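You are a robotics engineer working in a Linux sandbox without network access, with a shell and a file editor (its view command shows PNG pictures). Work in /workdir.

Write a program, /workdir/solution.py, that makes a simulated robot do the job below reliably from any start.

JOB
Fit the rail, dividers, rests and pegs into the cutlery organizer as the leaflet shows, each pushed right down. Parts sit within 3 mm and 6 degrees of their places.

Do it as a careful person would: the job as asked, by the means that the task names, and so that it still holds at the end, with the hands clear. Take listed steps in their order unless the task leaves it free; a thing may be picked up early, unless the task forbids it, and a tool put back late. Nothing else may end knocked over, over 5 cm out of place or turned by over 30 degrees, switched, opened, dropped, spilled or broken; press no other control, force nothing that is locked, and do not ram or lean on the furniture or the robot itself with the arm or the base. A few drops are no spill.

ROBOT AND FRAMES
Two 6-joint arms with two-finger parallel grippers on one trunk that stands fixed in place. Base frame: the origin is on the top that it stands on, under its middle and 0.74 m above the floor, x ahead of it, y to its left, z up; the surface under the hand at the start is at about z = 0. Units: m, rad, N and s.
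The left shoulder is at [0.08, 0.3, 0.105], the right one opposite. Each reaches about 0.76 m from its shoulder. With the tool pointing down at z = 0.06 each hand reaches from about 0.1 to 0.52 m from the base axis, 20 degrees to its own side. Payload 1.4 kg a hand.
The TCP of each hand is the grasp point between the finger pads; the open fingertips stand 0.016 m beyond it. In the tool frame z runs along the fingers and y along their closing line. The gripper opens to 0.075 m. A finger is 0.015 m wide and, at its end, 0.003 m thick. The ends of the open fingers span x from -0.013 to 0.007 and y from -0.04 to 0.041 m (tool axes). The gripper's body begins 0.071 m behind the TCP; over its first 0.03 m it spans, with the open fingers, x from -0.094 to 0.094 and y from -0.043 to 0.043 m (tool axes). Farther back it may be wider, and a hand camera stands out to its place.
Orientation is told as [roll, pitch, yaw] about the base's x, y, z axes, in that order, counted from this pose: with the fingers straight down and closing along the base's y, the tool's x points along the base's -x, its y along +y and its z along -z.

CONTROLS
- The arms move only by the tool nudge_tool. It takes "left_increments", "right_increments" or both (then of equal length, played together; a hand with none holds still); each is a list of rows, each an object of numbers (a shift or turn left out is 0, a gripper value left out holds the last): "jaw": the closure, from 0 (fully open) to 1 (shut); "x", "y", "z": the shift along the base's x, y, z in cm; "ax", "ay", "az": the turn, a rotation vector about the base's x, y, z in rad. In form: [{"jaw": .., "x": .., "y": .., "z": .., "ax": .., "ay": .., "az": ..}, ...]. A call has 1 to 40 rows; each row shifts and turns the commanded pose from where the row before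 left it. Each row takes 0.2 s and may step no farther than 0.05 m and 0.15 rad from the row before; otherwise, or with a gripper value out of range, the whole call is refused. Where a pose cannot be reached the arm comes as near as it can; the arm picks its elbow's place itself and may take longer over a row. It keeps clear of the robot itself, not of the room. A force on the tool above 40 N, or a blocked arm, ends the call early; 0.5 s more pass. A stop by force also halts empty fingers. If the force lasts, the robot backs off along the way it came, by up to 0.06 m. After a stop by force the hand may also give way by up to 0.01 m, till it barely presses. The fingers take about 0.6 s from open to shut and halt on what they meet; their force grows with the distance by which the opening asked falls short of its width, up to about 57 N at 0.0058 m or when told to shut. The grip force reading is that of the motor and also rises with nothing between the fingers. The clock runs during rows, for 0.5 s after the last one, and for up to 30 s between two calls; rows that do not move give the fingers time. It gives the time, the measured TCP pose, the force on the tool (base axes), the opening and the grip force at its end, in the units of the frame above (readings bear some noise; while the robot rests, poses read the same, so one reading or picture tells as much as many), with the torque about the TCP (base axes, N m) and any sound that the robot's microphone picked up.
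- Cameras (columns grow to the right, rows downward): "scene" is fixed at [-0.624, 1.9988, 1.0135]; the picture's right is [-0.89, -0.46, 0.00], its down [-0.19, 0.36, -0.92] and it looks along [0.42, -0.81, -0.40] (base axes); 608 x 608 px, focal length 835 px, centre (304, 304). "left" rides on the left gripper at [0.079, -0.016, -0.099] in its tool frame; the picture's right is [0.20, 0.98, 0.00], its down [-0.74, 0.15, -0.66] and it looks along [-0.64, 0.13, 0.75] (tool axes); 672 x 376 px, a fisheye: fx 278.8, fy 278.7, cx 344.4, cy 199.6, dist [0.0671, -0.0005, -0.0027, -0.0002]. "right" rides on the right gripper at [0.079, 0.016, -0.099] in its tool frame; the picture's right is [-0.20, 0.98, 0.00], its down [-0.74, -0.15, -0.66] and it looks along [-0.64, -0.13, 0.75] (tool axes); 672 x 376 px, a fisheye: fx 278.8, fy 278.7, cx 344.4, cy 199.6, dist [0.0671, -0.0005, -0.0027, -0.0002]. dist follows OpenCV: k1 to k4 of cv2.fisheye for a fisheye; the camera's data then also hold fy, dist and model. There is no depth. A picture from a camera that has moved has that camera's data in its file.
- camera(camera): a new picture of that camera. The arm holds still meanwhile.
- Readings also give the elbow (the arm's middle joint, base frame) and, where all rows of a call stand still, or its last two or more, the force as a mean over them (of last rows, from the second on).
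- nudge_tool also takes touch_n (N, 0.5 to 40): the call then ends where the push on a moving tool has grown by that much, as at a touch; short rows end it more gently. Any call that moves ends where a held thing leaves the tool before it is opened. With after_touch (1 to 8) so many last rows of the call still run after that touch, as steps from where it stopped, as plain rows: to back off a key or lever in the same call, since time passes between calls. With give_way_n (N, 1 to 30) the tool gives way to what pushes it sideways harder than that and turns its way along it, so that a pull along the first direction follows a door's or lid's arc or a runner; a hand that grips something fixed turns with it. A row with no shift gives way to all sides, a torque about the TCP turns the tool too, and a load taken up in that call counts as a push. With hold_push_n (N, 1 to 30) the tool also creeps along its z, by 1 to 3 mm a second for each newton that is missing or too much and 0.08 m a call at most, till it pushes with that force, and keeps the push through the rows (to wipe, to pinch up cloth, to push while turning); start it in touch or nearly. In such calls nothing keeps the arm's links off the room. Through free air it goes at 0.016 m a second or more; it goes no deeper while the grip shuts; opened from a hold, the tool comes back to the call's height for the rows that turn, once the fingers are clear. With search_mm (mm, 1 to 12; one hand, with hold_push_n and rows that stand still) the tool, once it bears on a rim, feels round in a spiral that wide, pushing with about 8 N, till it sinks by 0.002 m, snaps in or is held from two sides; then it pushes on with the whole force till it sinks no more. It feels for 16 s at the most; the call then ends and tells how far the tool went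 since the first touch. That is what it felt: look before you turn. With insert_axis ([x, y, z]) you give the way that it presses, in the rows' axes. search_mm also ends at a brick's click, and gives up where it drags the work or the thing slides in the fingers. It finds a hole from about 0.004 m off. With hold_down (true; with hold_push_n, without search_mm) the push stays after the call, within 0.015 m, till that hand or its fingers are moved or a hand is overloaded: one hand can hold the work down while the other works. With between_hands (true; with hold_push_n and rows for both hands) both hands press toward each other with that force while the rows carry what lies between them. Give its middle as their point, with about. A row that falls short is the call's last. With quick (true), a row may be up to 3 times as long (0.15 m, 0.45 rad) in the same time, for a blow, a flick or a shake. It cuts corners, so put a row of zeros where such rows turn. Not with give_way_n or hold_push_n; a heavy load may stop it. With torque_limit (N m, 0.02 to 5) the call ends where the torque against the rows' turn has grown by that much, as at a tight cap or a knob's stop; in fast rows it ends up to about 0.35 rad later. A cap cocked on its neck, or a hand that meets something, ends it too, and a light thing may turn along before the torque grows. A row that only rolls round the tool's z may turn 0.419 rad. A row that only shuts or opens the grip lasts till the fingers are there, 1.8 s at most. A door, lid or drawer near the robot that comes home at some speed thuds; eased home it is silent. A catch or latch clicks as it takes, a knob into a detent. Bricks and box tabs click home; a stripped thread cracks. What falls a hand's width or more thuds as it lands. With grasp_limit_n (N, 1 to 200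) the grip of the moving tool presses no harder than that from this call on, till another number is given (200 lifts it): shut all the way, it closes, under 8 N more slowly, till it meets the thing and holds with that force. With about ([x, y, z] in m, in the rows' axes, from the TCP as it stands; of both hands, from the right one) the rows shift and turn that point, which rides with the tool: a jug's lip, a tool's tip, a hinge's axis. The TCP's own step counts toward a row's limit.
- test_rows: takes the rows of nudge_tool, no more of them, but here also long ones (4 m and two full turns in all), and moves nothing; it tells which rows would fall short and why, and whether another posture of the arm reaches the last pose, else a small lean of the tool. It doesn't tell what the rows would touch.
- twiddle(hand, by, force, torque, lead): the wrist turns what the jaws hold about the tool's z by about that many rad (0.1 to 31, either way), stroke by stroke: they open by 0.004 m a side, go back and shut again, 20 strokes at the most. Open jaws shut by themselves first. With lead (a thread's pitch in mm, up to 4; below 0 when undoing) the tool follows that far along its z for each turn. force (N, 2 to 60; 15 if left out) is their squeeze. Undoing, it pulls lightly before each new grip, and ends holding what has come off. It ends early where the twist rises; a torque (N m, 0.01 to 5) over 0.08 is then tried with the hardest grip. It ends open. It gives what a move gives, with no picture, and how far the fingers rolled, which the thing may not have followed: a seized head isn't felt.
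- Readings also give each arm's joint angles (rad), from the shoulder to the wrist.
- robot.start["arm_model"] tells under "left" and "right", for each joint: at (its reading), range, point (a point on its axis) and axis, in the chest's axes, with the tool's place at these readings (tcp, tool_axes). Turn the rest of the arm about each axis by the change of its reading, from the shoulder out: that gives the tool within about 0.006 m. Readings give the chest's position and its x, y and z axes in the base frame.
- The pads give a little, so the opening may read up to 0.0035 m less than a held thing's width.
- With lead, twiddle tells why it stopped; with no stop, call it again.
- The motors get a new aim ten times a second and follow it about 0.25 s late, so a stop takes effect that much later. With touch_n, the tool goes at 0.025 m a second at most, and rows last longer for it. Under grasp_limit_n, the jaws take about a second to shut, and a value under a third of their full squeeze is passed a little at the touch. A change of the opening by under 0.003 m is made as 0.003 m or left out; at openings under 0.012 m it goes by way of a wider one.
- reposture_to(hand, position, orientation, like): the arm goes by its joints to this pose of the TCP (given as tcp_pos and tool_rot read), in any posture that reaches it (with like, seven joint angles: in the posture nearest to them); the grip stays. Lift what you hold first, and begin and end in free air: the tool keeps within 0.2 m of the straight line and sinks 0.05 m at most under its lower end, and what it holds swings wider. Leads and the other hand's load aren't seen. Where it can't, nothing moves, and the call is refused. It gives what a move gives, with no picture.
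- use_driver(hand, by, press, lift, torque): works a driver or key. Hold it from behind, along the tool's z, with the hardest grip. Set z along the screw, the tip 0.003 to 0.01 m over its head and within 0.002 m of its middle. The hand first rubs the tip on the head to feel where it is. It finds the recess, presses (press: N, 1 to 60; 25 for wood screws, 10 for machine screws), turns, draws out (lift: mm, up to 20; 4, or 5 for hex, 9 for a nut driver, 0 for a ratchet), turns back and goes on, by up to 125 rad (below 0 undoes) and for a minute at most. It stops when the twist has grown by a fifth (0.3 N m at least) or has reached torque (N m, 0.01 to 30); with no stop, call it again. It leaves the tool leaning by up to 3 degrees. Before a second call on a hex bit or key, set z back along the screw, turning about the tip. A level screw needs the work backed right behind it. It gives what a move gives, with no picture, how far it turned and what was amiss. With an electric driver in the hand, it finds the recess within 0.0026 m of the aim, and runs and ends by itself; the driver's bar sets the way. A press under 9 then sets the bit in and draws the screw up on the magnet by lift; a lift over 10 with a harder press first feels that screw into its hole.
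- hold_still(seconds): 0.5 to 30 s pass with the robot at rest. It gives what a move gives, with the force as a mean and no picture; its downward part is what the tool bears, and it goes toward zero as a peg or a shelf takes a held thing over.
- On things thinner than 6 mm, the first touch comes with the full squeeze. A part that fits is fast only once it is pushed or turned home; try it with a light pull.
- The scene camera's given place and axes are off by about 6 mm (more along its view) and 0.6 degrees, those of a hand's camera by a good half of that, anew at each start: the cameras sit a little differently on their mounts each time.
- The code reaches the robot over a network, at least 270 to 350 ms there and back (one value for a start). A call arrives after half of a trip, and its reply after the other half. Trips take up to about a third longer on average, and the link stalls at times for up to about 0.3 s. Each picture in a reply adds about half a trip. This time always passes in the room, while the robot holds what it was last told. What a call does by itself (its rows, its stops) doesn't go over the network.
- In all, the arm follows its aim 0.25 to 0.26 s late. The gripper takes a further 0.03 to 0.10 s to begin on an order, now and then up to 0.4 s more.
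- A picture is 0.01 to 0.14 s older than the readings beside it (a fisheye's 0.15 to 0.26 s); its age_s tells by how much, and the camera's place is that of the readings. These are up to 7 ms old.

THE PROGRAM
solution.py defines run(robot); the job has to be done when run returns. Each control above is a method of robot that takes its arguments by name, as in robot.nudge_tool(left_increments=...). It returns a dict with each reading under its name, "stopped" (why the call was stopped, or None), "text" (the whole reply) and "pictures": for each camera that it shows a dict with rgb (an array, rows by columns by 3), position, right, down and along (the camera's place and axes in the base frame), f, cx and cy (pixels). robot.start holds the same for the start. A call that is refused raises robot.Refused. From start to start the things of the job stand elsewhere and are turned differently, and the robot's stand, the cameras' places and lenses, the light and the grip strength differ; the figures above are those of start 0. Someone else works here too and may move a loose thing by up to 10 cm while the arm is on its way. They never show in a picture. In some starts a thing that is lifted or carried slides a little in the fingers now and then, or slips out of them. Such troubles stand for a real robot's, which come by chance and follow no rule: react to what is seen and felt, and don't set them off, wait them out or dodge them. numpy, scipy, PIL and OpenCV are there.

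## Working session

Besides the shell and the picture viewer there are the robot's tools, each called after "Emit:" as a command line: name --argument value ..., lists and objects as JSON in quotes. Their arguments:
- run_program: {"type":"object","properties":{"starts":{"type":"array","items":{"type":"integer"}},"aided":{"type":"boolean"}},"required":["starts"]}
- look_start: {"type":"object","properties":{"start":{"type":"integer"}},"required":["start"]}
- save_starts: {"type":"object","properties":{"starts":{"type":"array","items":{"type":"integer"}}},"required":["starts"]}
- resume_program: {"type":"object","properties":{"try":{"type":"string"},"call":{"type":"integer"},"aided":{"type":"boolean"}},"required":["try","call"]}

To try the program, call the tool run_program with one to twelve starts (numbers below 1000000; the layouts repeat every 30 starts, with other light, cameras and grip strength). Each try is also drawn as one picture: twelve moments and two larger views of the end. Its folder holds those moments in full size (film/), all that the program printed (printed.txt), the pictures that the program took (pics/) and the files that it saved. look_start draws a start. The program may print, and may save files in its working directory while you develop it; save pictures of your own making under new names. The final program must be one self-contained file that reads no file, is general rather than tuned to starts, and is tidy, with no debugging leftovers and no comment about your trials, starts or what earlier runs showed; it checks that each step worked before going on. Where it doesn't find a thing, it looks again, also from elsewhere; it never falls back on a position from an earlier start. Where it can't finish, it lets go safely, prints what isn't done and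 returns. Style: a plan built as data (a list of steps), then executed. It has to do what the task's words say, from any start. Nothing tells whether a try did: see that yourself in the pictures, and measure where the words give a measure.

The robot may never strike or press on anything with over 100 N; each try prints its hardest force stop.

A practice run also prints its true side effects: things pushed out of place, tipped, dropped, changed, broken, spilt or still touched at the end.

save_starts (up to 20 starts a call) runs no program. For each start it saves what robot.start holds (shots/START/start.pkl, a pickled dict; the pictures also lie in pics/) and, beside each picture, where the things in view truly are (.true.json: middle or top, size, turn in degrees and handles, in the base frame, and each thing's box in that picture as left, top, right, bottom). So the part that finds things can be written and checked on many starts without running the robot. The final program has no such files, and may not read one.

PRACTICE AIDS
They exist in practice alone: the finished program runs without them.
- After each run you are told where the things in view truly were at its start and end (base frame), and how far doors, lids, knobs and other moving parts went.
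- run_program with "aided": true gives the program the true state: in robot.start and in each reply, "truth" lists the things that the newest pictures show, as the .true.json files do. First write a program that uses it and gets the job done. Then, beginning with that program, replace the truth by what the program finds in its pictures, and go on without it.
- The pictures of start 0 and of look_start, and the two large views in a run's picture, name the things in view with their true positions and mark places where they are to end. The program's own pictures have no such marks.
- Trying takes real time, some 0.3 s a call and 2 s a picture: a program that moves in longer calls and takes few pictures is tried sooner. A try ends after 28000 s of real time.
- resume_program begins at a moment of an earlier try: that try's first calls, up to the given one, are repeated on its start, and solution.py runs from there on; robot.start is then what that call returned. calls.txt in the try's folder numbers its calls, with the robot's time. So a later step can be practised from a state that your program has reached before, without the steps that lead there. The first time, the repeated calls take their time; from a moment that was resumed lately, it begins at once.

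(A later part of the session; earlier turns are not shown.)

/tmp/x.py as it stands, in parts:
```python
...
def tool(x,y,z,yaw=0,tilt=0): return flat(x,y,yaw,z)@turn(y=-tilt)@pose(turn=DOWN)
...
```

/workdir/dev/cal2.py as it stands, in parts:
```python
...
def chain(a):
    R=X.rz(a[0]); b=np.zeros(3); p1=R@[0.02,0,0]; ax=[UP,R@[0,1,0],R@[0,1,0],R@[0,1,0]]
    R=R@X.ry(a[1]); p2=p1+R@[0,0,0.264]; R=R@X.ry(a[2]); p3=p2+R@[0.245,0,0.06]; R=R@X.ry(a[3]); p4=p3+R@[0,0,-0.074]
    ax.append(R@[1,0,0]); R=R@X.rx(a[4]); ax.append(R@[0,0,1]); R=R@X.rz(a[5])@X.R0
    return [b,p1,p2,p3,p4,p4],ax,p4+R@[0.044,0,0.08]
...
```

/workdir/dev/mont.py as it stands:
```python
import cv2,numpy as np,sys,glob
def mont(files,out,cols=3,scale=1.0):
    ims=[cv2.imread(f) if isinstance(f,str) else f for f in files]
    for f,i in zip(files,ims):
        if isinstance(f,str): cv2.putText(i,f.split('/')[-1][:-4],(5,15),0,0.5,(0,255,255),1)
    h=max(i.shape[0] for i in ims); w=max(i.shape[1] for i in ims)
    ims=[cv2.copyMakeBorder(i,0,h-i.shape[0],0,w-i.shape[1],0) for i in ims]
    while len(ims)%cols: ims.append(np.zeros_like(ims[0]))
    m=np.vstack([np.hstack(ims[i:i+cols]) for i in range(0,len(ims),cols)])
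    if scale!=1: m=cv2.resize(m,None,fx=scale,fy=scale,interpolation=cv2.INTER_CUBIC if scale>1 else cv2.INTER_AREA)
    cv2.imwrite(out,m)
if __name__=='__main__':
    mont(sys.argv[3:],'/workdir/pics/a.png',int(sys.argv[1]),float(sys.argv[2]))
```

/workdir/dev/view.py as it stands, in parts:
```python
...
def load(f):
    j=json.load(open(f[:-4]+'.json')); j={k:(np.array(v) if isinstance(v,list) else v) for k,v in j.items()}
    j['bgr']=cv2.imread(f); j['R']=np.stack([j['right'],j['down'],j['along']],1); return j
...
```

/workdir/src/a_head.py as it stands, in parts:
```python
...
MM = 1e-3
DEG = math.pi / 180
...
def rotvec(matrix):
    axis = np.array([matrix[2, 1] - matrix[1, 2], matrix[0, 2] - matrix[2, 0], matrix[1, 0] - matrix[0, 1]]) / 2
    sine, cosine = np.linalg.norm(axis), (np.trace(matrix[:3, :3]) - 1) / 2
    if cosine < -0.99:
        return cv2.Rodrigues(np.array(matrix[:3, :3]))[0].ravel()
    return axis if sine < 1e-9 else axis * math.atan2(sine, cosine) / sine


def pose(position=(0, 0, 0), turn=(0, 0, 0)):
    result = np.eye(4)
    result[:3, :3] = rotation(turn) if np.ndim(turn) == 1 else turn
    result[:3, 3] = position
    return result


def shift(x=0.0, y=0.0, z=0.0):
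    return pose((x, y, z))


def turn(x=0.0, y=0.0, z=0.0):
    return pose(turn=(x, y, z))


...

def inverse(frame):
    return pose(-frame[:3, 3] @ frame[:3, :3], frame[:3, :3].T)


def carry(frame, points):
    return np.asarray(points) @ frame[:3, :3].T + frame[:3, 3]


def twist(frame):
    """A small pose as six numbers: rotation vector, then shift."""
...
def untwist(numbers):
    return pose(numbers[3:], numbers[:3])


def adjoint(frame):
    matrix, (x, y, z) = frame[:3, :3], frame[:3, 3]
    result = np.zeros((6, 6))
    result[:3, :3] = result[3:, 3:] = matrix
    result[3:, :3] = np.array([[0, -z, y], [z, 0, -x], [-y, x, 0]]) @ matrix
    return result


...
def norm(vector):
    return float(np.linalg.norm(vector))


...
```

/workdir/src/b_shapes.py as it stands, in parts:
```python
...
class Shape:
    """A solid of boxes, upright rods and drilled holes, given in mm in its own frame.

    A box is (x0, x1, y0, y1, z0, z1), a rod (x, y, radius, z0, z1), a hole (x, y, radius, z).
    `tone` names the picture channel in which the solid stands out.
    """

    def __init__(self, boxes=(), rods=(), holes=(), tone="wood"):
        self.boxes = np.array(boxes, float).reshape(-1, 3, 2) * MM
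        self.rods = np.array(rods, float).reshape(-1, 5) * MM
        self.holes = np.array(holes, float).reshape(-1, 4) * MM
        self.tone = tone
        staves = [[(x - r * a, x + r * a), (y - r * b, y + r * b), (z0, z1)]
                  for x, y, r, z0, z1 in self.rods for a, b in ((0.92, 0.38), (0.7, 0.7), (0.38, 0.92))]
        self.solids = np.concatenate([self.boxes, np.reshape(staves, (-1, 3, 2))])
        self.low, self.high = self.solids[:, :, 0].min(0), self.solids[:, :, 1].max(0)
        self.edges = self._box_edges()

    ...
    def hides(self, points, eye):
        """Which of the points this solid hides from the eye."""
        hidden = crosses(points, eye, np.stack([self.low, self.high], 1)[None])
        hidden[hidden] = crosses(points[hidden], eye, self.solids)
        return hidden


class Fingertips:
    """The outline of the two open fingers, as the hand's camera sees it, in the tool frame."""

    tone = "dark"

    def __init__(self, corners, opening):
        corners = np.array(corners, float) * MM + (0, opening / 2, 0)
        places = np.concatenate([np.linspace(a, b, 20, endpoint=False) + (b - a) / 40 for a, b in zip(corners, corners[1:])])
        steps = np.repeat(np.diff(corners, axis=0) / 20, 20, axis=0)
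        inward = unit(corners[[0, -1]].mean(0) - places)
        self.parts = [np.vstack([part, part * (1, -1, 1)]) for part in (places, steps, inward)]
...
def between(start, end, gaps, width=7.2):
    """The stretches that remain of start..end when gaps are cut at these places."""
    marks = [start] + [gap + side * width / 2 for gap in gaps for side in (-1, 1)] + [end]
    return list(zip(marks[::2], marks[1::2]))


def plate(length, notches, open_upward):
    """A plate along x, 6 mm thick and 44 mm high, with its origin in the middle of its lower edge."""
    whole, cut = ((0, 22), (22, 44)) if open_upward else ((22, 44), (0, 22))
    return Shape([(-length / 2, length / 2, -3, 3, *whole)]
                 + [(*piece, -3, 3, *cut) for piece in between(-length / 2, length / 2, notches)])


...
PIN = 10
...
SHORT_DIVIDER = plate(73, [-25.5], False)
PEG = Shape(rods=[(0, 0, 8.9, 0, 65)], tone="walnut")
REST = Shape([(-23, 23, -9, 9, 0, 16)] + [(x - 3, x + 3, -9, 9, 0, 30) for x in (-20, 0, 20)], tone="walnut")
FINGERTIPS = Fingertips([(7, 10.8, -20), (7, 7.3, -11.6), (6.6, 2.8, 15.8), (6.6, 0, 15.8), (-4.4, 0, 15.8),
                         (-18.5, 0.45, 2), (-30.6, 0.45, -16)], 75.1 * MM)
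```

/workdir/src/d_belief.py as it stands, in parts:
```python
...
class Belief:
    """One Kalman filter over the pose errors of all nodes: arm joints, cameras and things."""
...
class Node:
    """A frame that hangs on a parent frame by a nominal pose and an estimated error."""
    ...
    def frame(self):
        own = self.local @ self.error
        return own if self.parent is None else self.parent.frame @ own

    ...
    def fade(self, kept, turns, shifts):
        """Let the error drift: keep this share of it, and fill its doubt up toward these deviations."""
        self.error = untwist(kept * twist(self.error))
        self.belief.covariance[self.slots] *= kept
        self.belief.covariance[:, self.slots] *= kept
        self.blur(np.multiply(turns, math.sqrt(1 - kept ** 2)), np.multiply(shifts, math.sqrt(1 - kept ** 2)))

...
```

View /workdir/pics/a.png

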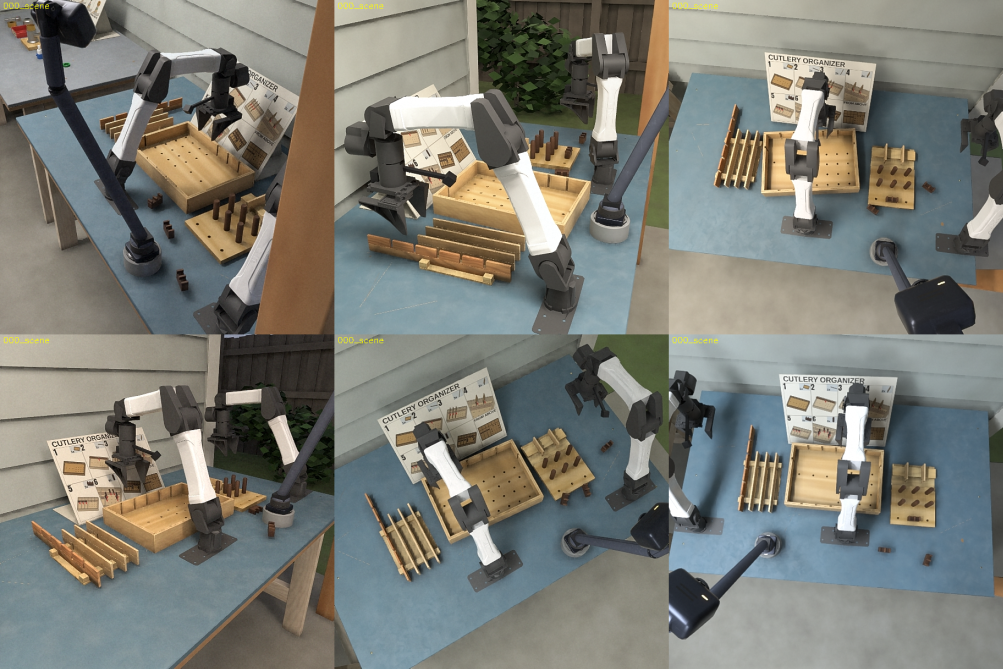

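```bash
cd /workdir && python3 - <<'E'
import re
p='src/a_head.py'; s=open(p).read()
s=s.replace('''def inverse(frame):
    return pose(-frame[:3, 3] @ frame[:3, :3], frame[:3, :3].T)


def carry(frame, points):
    return np.asarray(points) @ frame[:3, :3].T + frame[:3, 3]
''','''def inverse(frame):
    return np.linalg.inv(frame)


def carry(frame, points):
    """The points as the frame holds them; a stack of frames gives a stack of point sets."""
    origin = frame[:3, 3] if frame.ndim == 2 else frame[..., None, :3, 3]
    return np.asarray(points) @ frame[..., :3, :3].swapaxes(-1, -2) + origin
''')
s=s.replace('''def adjoint(frame):
    matrix, (x, y, z) = frame[:3, :3], frame[:3, 3]
    result = np.zeros((6, 6))
    result[:3, :3] = result[3:, 3:] = matrix
    result[3:, :3] = np.array([[0, -z, y], [z, 0, -x], [-y, x, 0]]) @ matrix
    return result
''','''def skew(vector):
    x, y, z = vector
    return np.array([[0, -z, y], [z, 0, -x], [-y, x, 0]])


def adjoint(frame):
    result = np.zeros((6, 6))
    result[:3, :3] = result[3:, 3:] = frame[:3, :3]
    result[3:, :3] = skew(frame[:3, 3]) @ frame[:3, :3]
    return result
''')
s+='''

def along(corners, spacing):
    """Evenly spaced points on a line through the corners; the first three numbers of each are its place."""
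    corners = np.array(corners, float)
    marks = np.cumsum(np.linalg.norm(np.diff(corners[:, :3], axis=0, prepend=corners[:1, :3]), axis=1))
    stops = np.linspace(0, marks[-1], math.ceil(marks[-1] / spacing) + 1)
    return np.stack([np.interp(stops, marks, column) for column in corners.T], 1)
'''
open(p,'w').write(s)

p='src/b_shapes.py'; s=open(p).read()
s=s.replace('''    `tone` names the picture channel in which the solid stands out.
    """

    def __init__(self, boxes=(), rods=(), holes=(), tone="wood"):
''','''    `tone` names the picture channel in which the solid stands out. A part that is carried has
    `balls` (x, y, z, radius) that outline it, and looks the same at each of `turns` turns about z.
    """

    def __init__(self, boxes=(), rods=(), holes=(), tone="wood", balls=(), turns=1):
''')
s=s.replace('''        self.tone = tone
''','''        self.balls = np.array(balls, float).reshape(-1, 4) * MM
        self.tone, self.turns = tone, np.array([turn(z=2 * math.pi * k / turns) for k in range(turns)])
''')
s=s.replace('''        return hidden


class Fingertips''','''        return hidden

    def distance(self, points, limit):
        """How far the points are from this solid; a rough figure where that is over the limit."""
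        result = np.linalg.norm(points - np.clip(points, self.low, self.high), axis=-1)
        near = result < limit
        close = points[near][:, None]
        outside = close - np.clip(close, self.solids[:, :, 0], self.solids[:, :, 1])
        result[near] = np.sqrt(np.einsum("nbk,nbk->nb", outside, outside).min(1))
        return result


class Fingertips''')
s=s.replace('''    return Shape([(-length / 2, length / 2, -3, 3, *whole)]
                 + [(*piece, -3, 3, *cut) for piece in between(-length / 2, length / 2, notches)])
''','''    end = length / 2
    return Shape([(-end, end, -3, 3, *whole)] + [(*piece, -3, 3, *cut) for piece in between(-end, end, notches)],
                 balls=along([(3 - end, 0, 41, 3), (3 - end, 0, 3, 3), (end - 3, 0, 3, 3), (end - 3, 0, 41, 3)], 7))
''')
s=s.replace('''PEG = Shape(rods=[(0, 0, 8.9, 0, 65)], tone="walnut")
REST = Shape([(-23, 23, -9, 9, 0, 16)] + [(x - 3, x + 3, -9, 9, 0, 30) for x in (-20, 0, 20)], tone="walnut")
''','''PIN_BALL = (0, 0, 3 - PIN, 3)
PEG = Shape(rods=[(0, 0, 8.9, 0, 65)], tone="walnut", turns=24,
            balls=[PIN_BALL] + [(0, 0, z, 9) for z in range(4, 62, 8)])
REST = Shape([(-22.8, 22.8, -8.9, 8.9, 0, 19.7)] + [(x - 2.9, x + 2.9, -8.9, 8.9, 0, 29.8) for x in (-19.9, 0, 19.9)],
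             tone="walnut", turns=2,
             balls=[PIN_BALL] + [(x, y, z, 3) for x in (-20, -10, 0, 10, 20) for y in (-6, 6) for z in (3, 27)])
''')
open(p,'w').write(s)
E
cat > src/e_hand.py <<'E'


# ---------------------------------------------------------------- arms

UPPER_ARM, FOREARM, WRIST, TOOL = 0.264, (0.245, 0.06), 0.074, np.array([0.044, 0, 0.1663])
DOWN = pose(turn=np.diag([-1.0, 1.0, -1.0]))
FLANGE = DOWN @ pose(TOOL)
JOINT_AXES = np.eye(3)[[2, 1, 1, 1, 0, 2]]
JOINT_SPINS = np.array([np.pad(skew(axis), (0, 1)) for axis in JOINT_AXES])
JOINT_PLACES = np.array([shift(), shift(0.02), shift(z=UPPER_ARM), shift(FOREARM[0], 0, FOREARM[1]), shift(z=-WRIST), shift()])
JOINT_DOUBTS = np.array([1.0, 1.2, 1.2, 3.0, 1.5, 1.5]) * DEG
STRAIGHT_ELBOW = math.atan2(FOREARM[1], FOREARM[0]) - math.pi / 2
WANDER = 0.25 * DEG, 1.0 * MM
FULL_OPENING = 75.5 * MM

# Balls (x, y, z, radius) that outline a finger, the gripper's body and the camera, in the tool frame.
FINGER_BALLS = MM * np.vstack([
    along([(6, 1.5, 15, 1.4), (6, 6, -12, 1.5), (6, 10, -20, 2), (5, 22, -50, 3), (5, 23, -64, 4)], 6),
    along([(6, 1.5, -4, 1.5), (5, 3, -60, 3)], 9),
    along([(-3.6, 1.5, 15, 1.4), (-17.5, 1.5, 1, 1.5), (-29.5, 3, -17, 2), (-44, 5, -31, 3), (-64, 7, -48, 4),
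           (-92, 9, -66, 5)], 7),
    along([(-8, 4, -4, 1.5), (-12, 8, -22, 2), (-28, 15, -50, 4)], 9)])
BODY_BALLS = MM * np.vstack([
    along([(6, -40, -72, 8), (-96, -40, -72, 8), (-96, 40, -72, 8), (6, 40, -72, 8), (6, -40, -72, 8)], 18),
    [(x, y, -86, 24) for x in (-78, -44, -10) for y in (-25, 0, 25)],
    [(-43, 0, z, 38) for z in (-115, -145, -175)]])
CAMERA_BALLS = MM * np.array([(87, 16, -110, 21), (62, 12, -120, 13), (40, 9, -120, 13), (18, 6, -120, 13)])
ARM_RADIUS = 0.045


def links(joints):
    angles = np.asarray(joints)[..., None, None]
    return JOINT_PLACES + np.sin(angles) * JOINT_SPINS + (1 - np.cos(angles)) * (JOINT_SPINS @ JOINT_SPINS)


class Hand:
    """An arm with its gripper and camera.

    Joint angles are kept as turns about JOINT_AXES. A pose is "read" as the motors report it,
    or "true" as the belief has it; `aim` holds the joint angles that the robot was last told.
    The kinematics take single poses or stacks of them.
    """

    def __init__(self, robot, belief, name):
        self.robot, self.name, self.side = robot, name, 1 if name == "left" else -1
        self.foot = np.array([0.06, 0.3 * self.side, 0.105])
        ranges = np.array(robot.start["arm_model"][name]["range"])
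        self.low, self.high = np.sort([self._turns(column) for column in ranges.T], axis=0)
        self.low[2] = max(self.low[2], STRAIGHT_ELBOW + 0.25)
        self.chain = [Node(belief, None, pose(self.foot), (0.5 * DEG, 1.0 * DEG, 0.3 * DEG), 5 * MM)]
        for axis, doubt in zip(JOINT_AXES, JOINT_DOUBTS):
            self.chain.append(Node(belief, self.chain[-1], np.eye(4), axis * doubt + 0.05 * DEG, 0.4 * MM))
        self.tool = Node(belief, self.chain[-1], FLANGE, *WANDER)
        mount = turn(z=-self.side * 11.67 * DEG) @ turn(y=-41.07 * DEG) @ turn(z=90 * DEG)
        self.camera = Node(belief, self.tool, shift(0.0792, -0.0163 * self.side, -0.099) @ mount,
                           0.35 * DEG, (2 * MM, 2 * MM, 4.5 * MM))
        self.joints = self.load = None
        self.take(robot.start)
        self.aim = self.joints

    def _turns(self, angles):
        heading, shoulder, _, elbow, bend, swing, roll = angles
        return np.array([-self.side * heading, shoulder, elbow - math.pi / 2, bend - math.pi / 2,
                         self.side * (swing - math.pi / 2), self.side * roll])

    def take(self, reply):
        """Follow the readings of a reply."""
        joints = self._turns(reply[self.name + "_joint angles"])
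        if self.joints is not None:
            self.tool.fade(math.exp(-norm(joints - self.joints) / 0.8), *WANDER)
        self.joints = joints
        for node, link in zip(self.chain[1:], links(joints)):
            node.local = link
        self.opening = reply[self.name + "_gripper_width"]
        self.force = np.array(reply[self.name + "_ft_force"])

    def read_pose(self, joints):
        return functools.reduce(np.matmul, np.moveaxis(links(joints), -3, 0), pose(self.foot)) @ FLANGE

    def true_frames(self, joints):
        """The true frames of the foot, of the six joints and of the tool."""
        frames = [self.chain[0].frame]
        for node, link in zip(self.chain[1:], np.moveaxis(links(joints), -3, 0)):
            frames.append(frames[-1] @ link @ node.error)
        return frames + [frames[-1] @ FLANGE @ self.tool.error]

    def true_pose(self, joints):
        return self.true_frames(joints)[-1]

    def _joints_for(self, read):
        x, y, z = np.moveaxis(read[..., :3, 3] - read[..., :3, :3] @ TOOL - self.foot, -1, 0)
        heading = np.arctan2(y, x)
        rows = np.moveaxis((read @ DOWN)[..., :3, :3], (-2, -1), (0, 1))
        ahead, aside = np.cos(heading) * rows[0] + np.sin(heading) * rows[1], np.cos(heading) * rows[1] - np.sin(heading) * rows[0]
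        pitch = np.arctan2(ahead[2], rows[2, 2])
        out, up = np.hypot(x, y) - JOINT_PLACES[1, 0, 3] + WRIST * np.sin(pitch), z + WRIST * np.cos(pitch)
        forearm = math.hypot(*FOREARM)
        bend = np.arccos(np.clip((out ** 2 + up ** 2 - UPPER_ARM ** 2 - forearm ** 2) / (2 * UPPER_ARM * forearm), -1, 1))
        shoulder = np.arctan2(out, up) - np.arctan2(forearm * np.sin(bend), UPPER_ARM + forearm * np.cos(bend))
        elbow = bend + STRAIGHT_ELBOW
        return np.stack([heading, shoulder, elbow, pitch - shoulder - elbow,
                         np.arcsin(np.clip(-aside[2], -1, 1)), np.arctan2(aside[0], aside[1])], -1)

    def solve(self, goal):
        """Joint angles that truly bring the tool to `goal`; out of reach, their slack is negative."""
        joints = self._joints_for(goal)
        for _ in range(3):
            joints = self._joints_for(goal @ inverse(self.true_pose(joints)) @ self.read_pose(joints))
        return joints

    def slack(self, joints):
        """How far the nearest joint is from its stop."""
        return np.minimum(joints - self.low, self.high - joints).min(-1)

    def balls(self, joints, opening, load=np.zeros((0, 4))):
        """Centres and radii of balls round the gripper, its load and the arm; the last five are the upper arm."""
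        frames = self.true_frames(joints)
        finger = FINGER_BALLS + (0, opening / 2, 0, 0)
        held = np.vstack([finger, finger * (1, -1, 1, 1), BODY_BALLS, CAMERA_BALLS * (1, -self.side, 1, 1), load])
        shoulder, elbow, wrist = (frame[..., :3, 3] for frame in frames[2:5])
        arm = np.concatenate([np.linspace(wrist, elbow, 5, endpoint=False, axis=-2), np.linspace(elbow, shoulder, 5, axis=-2)], -2)
        return np.concatenate([carry(frames[-1], held[:, :3]), arm], -2), np.append(held[:, 3], [ARM_RADIUS] * 10)

    def play(self, path=(), jaw=None, pace=1.0, pause=0, **options):
        """Move the aim through a list of joint angles; tells whether the arm went all the way."""
        poses = [self.read_pose(self.aim)]
        for start, end in zip([self.aim, *path], path):
            count = 1
            while True:
                steps = self.read_pose(np.linspace(start, end, count + 1))
                size = max(max(norm(b[:3, 3] - a[:3, 3]) / 0.04, norm(rotvec(b @ inverse(a))) / 0.13)
                           for a, b in zip(steps, steps[1:])) / pace
                if size <= 1:
                    break
                count = max(count + 1, math.ceil(count * size))
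            poses.extend(steps[1:])
        rows = [dict(zip(("x", "y", "z", "ax", "ay", "az"), map(float, (*(b - a)[:3, 3] * 100, *rotvec(b @ inverse(a))))))
                for a, b in zip(poses, poses[1:])] + [{"x": 0.0} for _ in range(pause)]
        rows = rows or [{}]
        if jaw is not None:
            rows[0]["jaw"] = min(1.0, max(0.0, 1 - jaw / FULL_OPENING))
        for first in range(0, len(rows), 40):
            self.reply = self.robot.nudge_tool(**{self.name + "_increments": rows[first:first + 40]}, **options)
            self.take(self.reply)
            if self.reply["stopped"] or "out of reach" in self.reply["text"]:
                self.aim = self.joints
                return False
        self.aim = path[-1] if len(path) else self.aim
        return True
E
python3 - <<'E'
exec(open('/workdir/dev/lib.py').read())
class R: pass
r=R(); r.start=pickle.load(open('/workdir/shots/0/start.pkl','rb'))
h=Hand(r,Belief(),'left')
rng=np.random.default_rng(0)
for n in h.chain[1:]: n.error=untwist(rng.normal(size=6)*[.03,.03,.03,.001,.001,.001])
q=h.joints+rng.normal(size=(2000,6))*0.3; q=q[h.slack(q)>0.1]
t=time.time(); q2=h.solve(h.true_pose(q)); print(time.time()-t,len(q),np.percentile(abs(q2-q).max(1),[50,90,99,100]))
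t=time.time(); [h.solve(h.true_pose(q[0])) for _ in range(100)]; print((time.time()-t)/100)
print(h.balls(q[:3],0.03)[0].shape,h.read_pose(h.joints),r.start['left_tcp_pos'])
E
```

```text
0.009472131729125977 997 [0.    0.    0.    0.001]
0.00032766103744506835
(3, 146, 3) [[-1.    -0.006 -0.007  0.396]
 [-0.006  1.    -0.007  0.297]
 [ 0.007 -0.007 -1.     0.131]
 [ 0.     0.     0.     1.   ]] [0.3964, 0.2971, 0.132]
```

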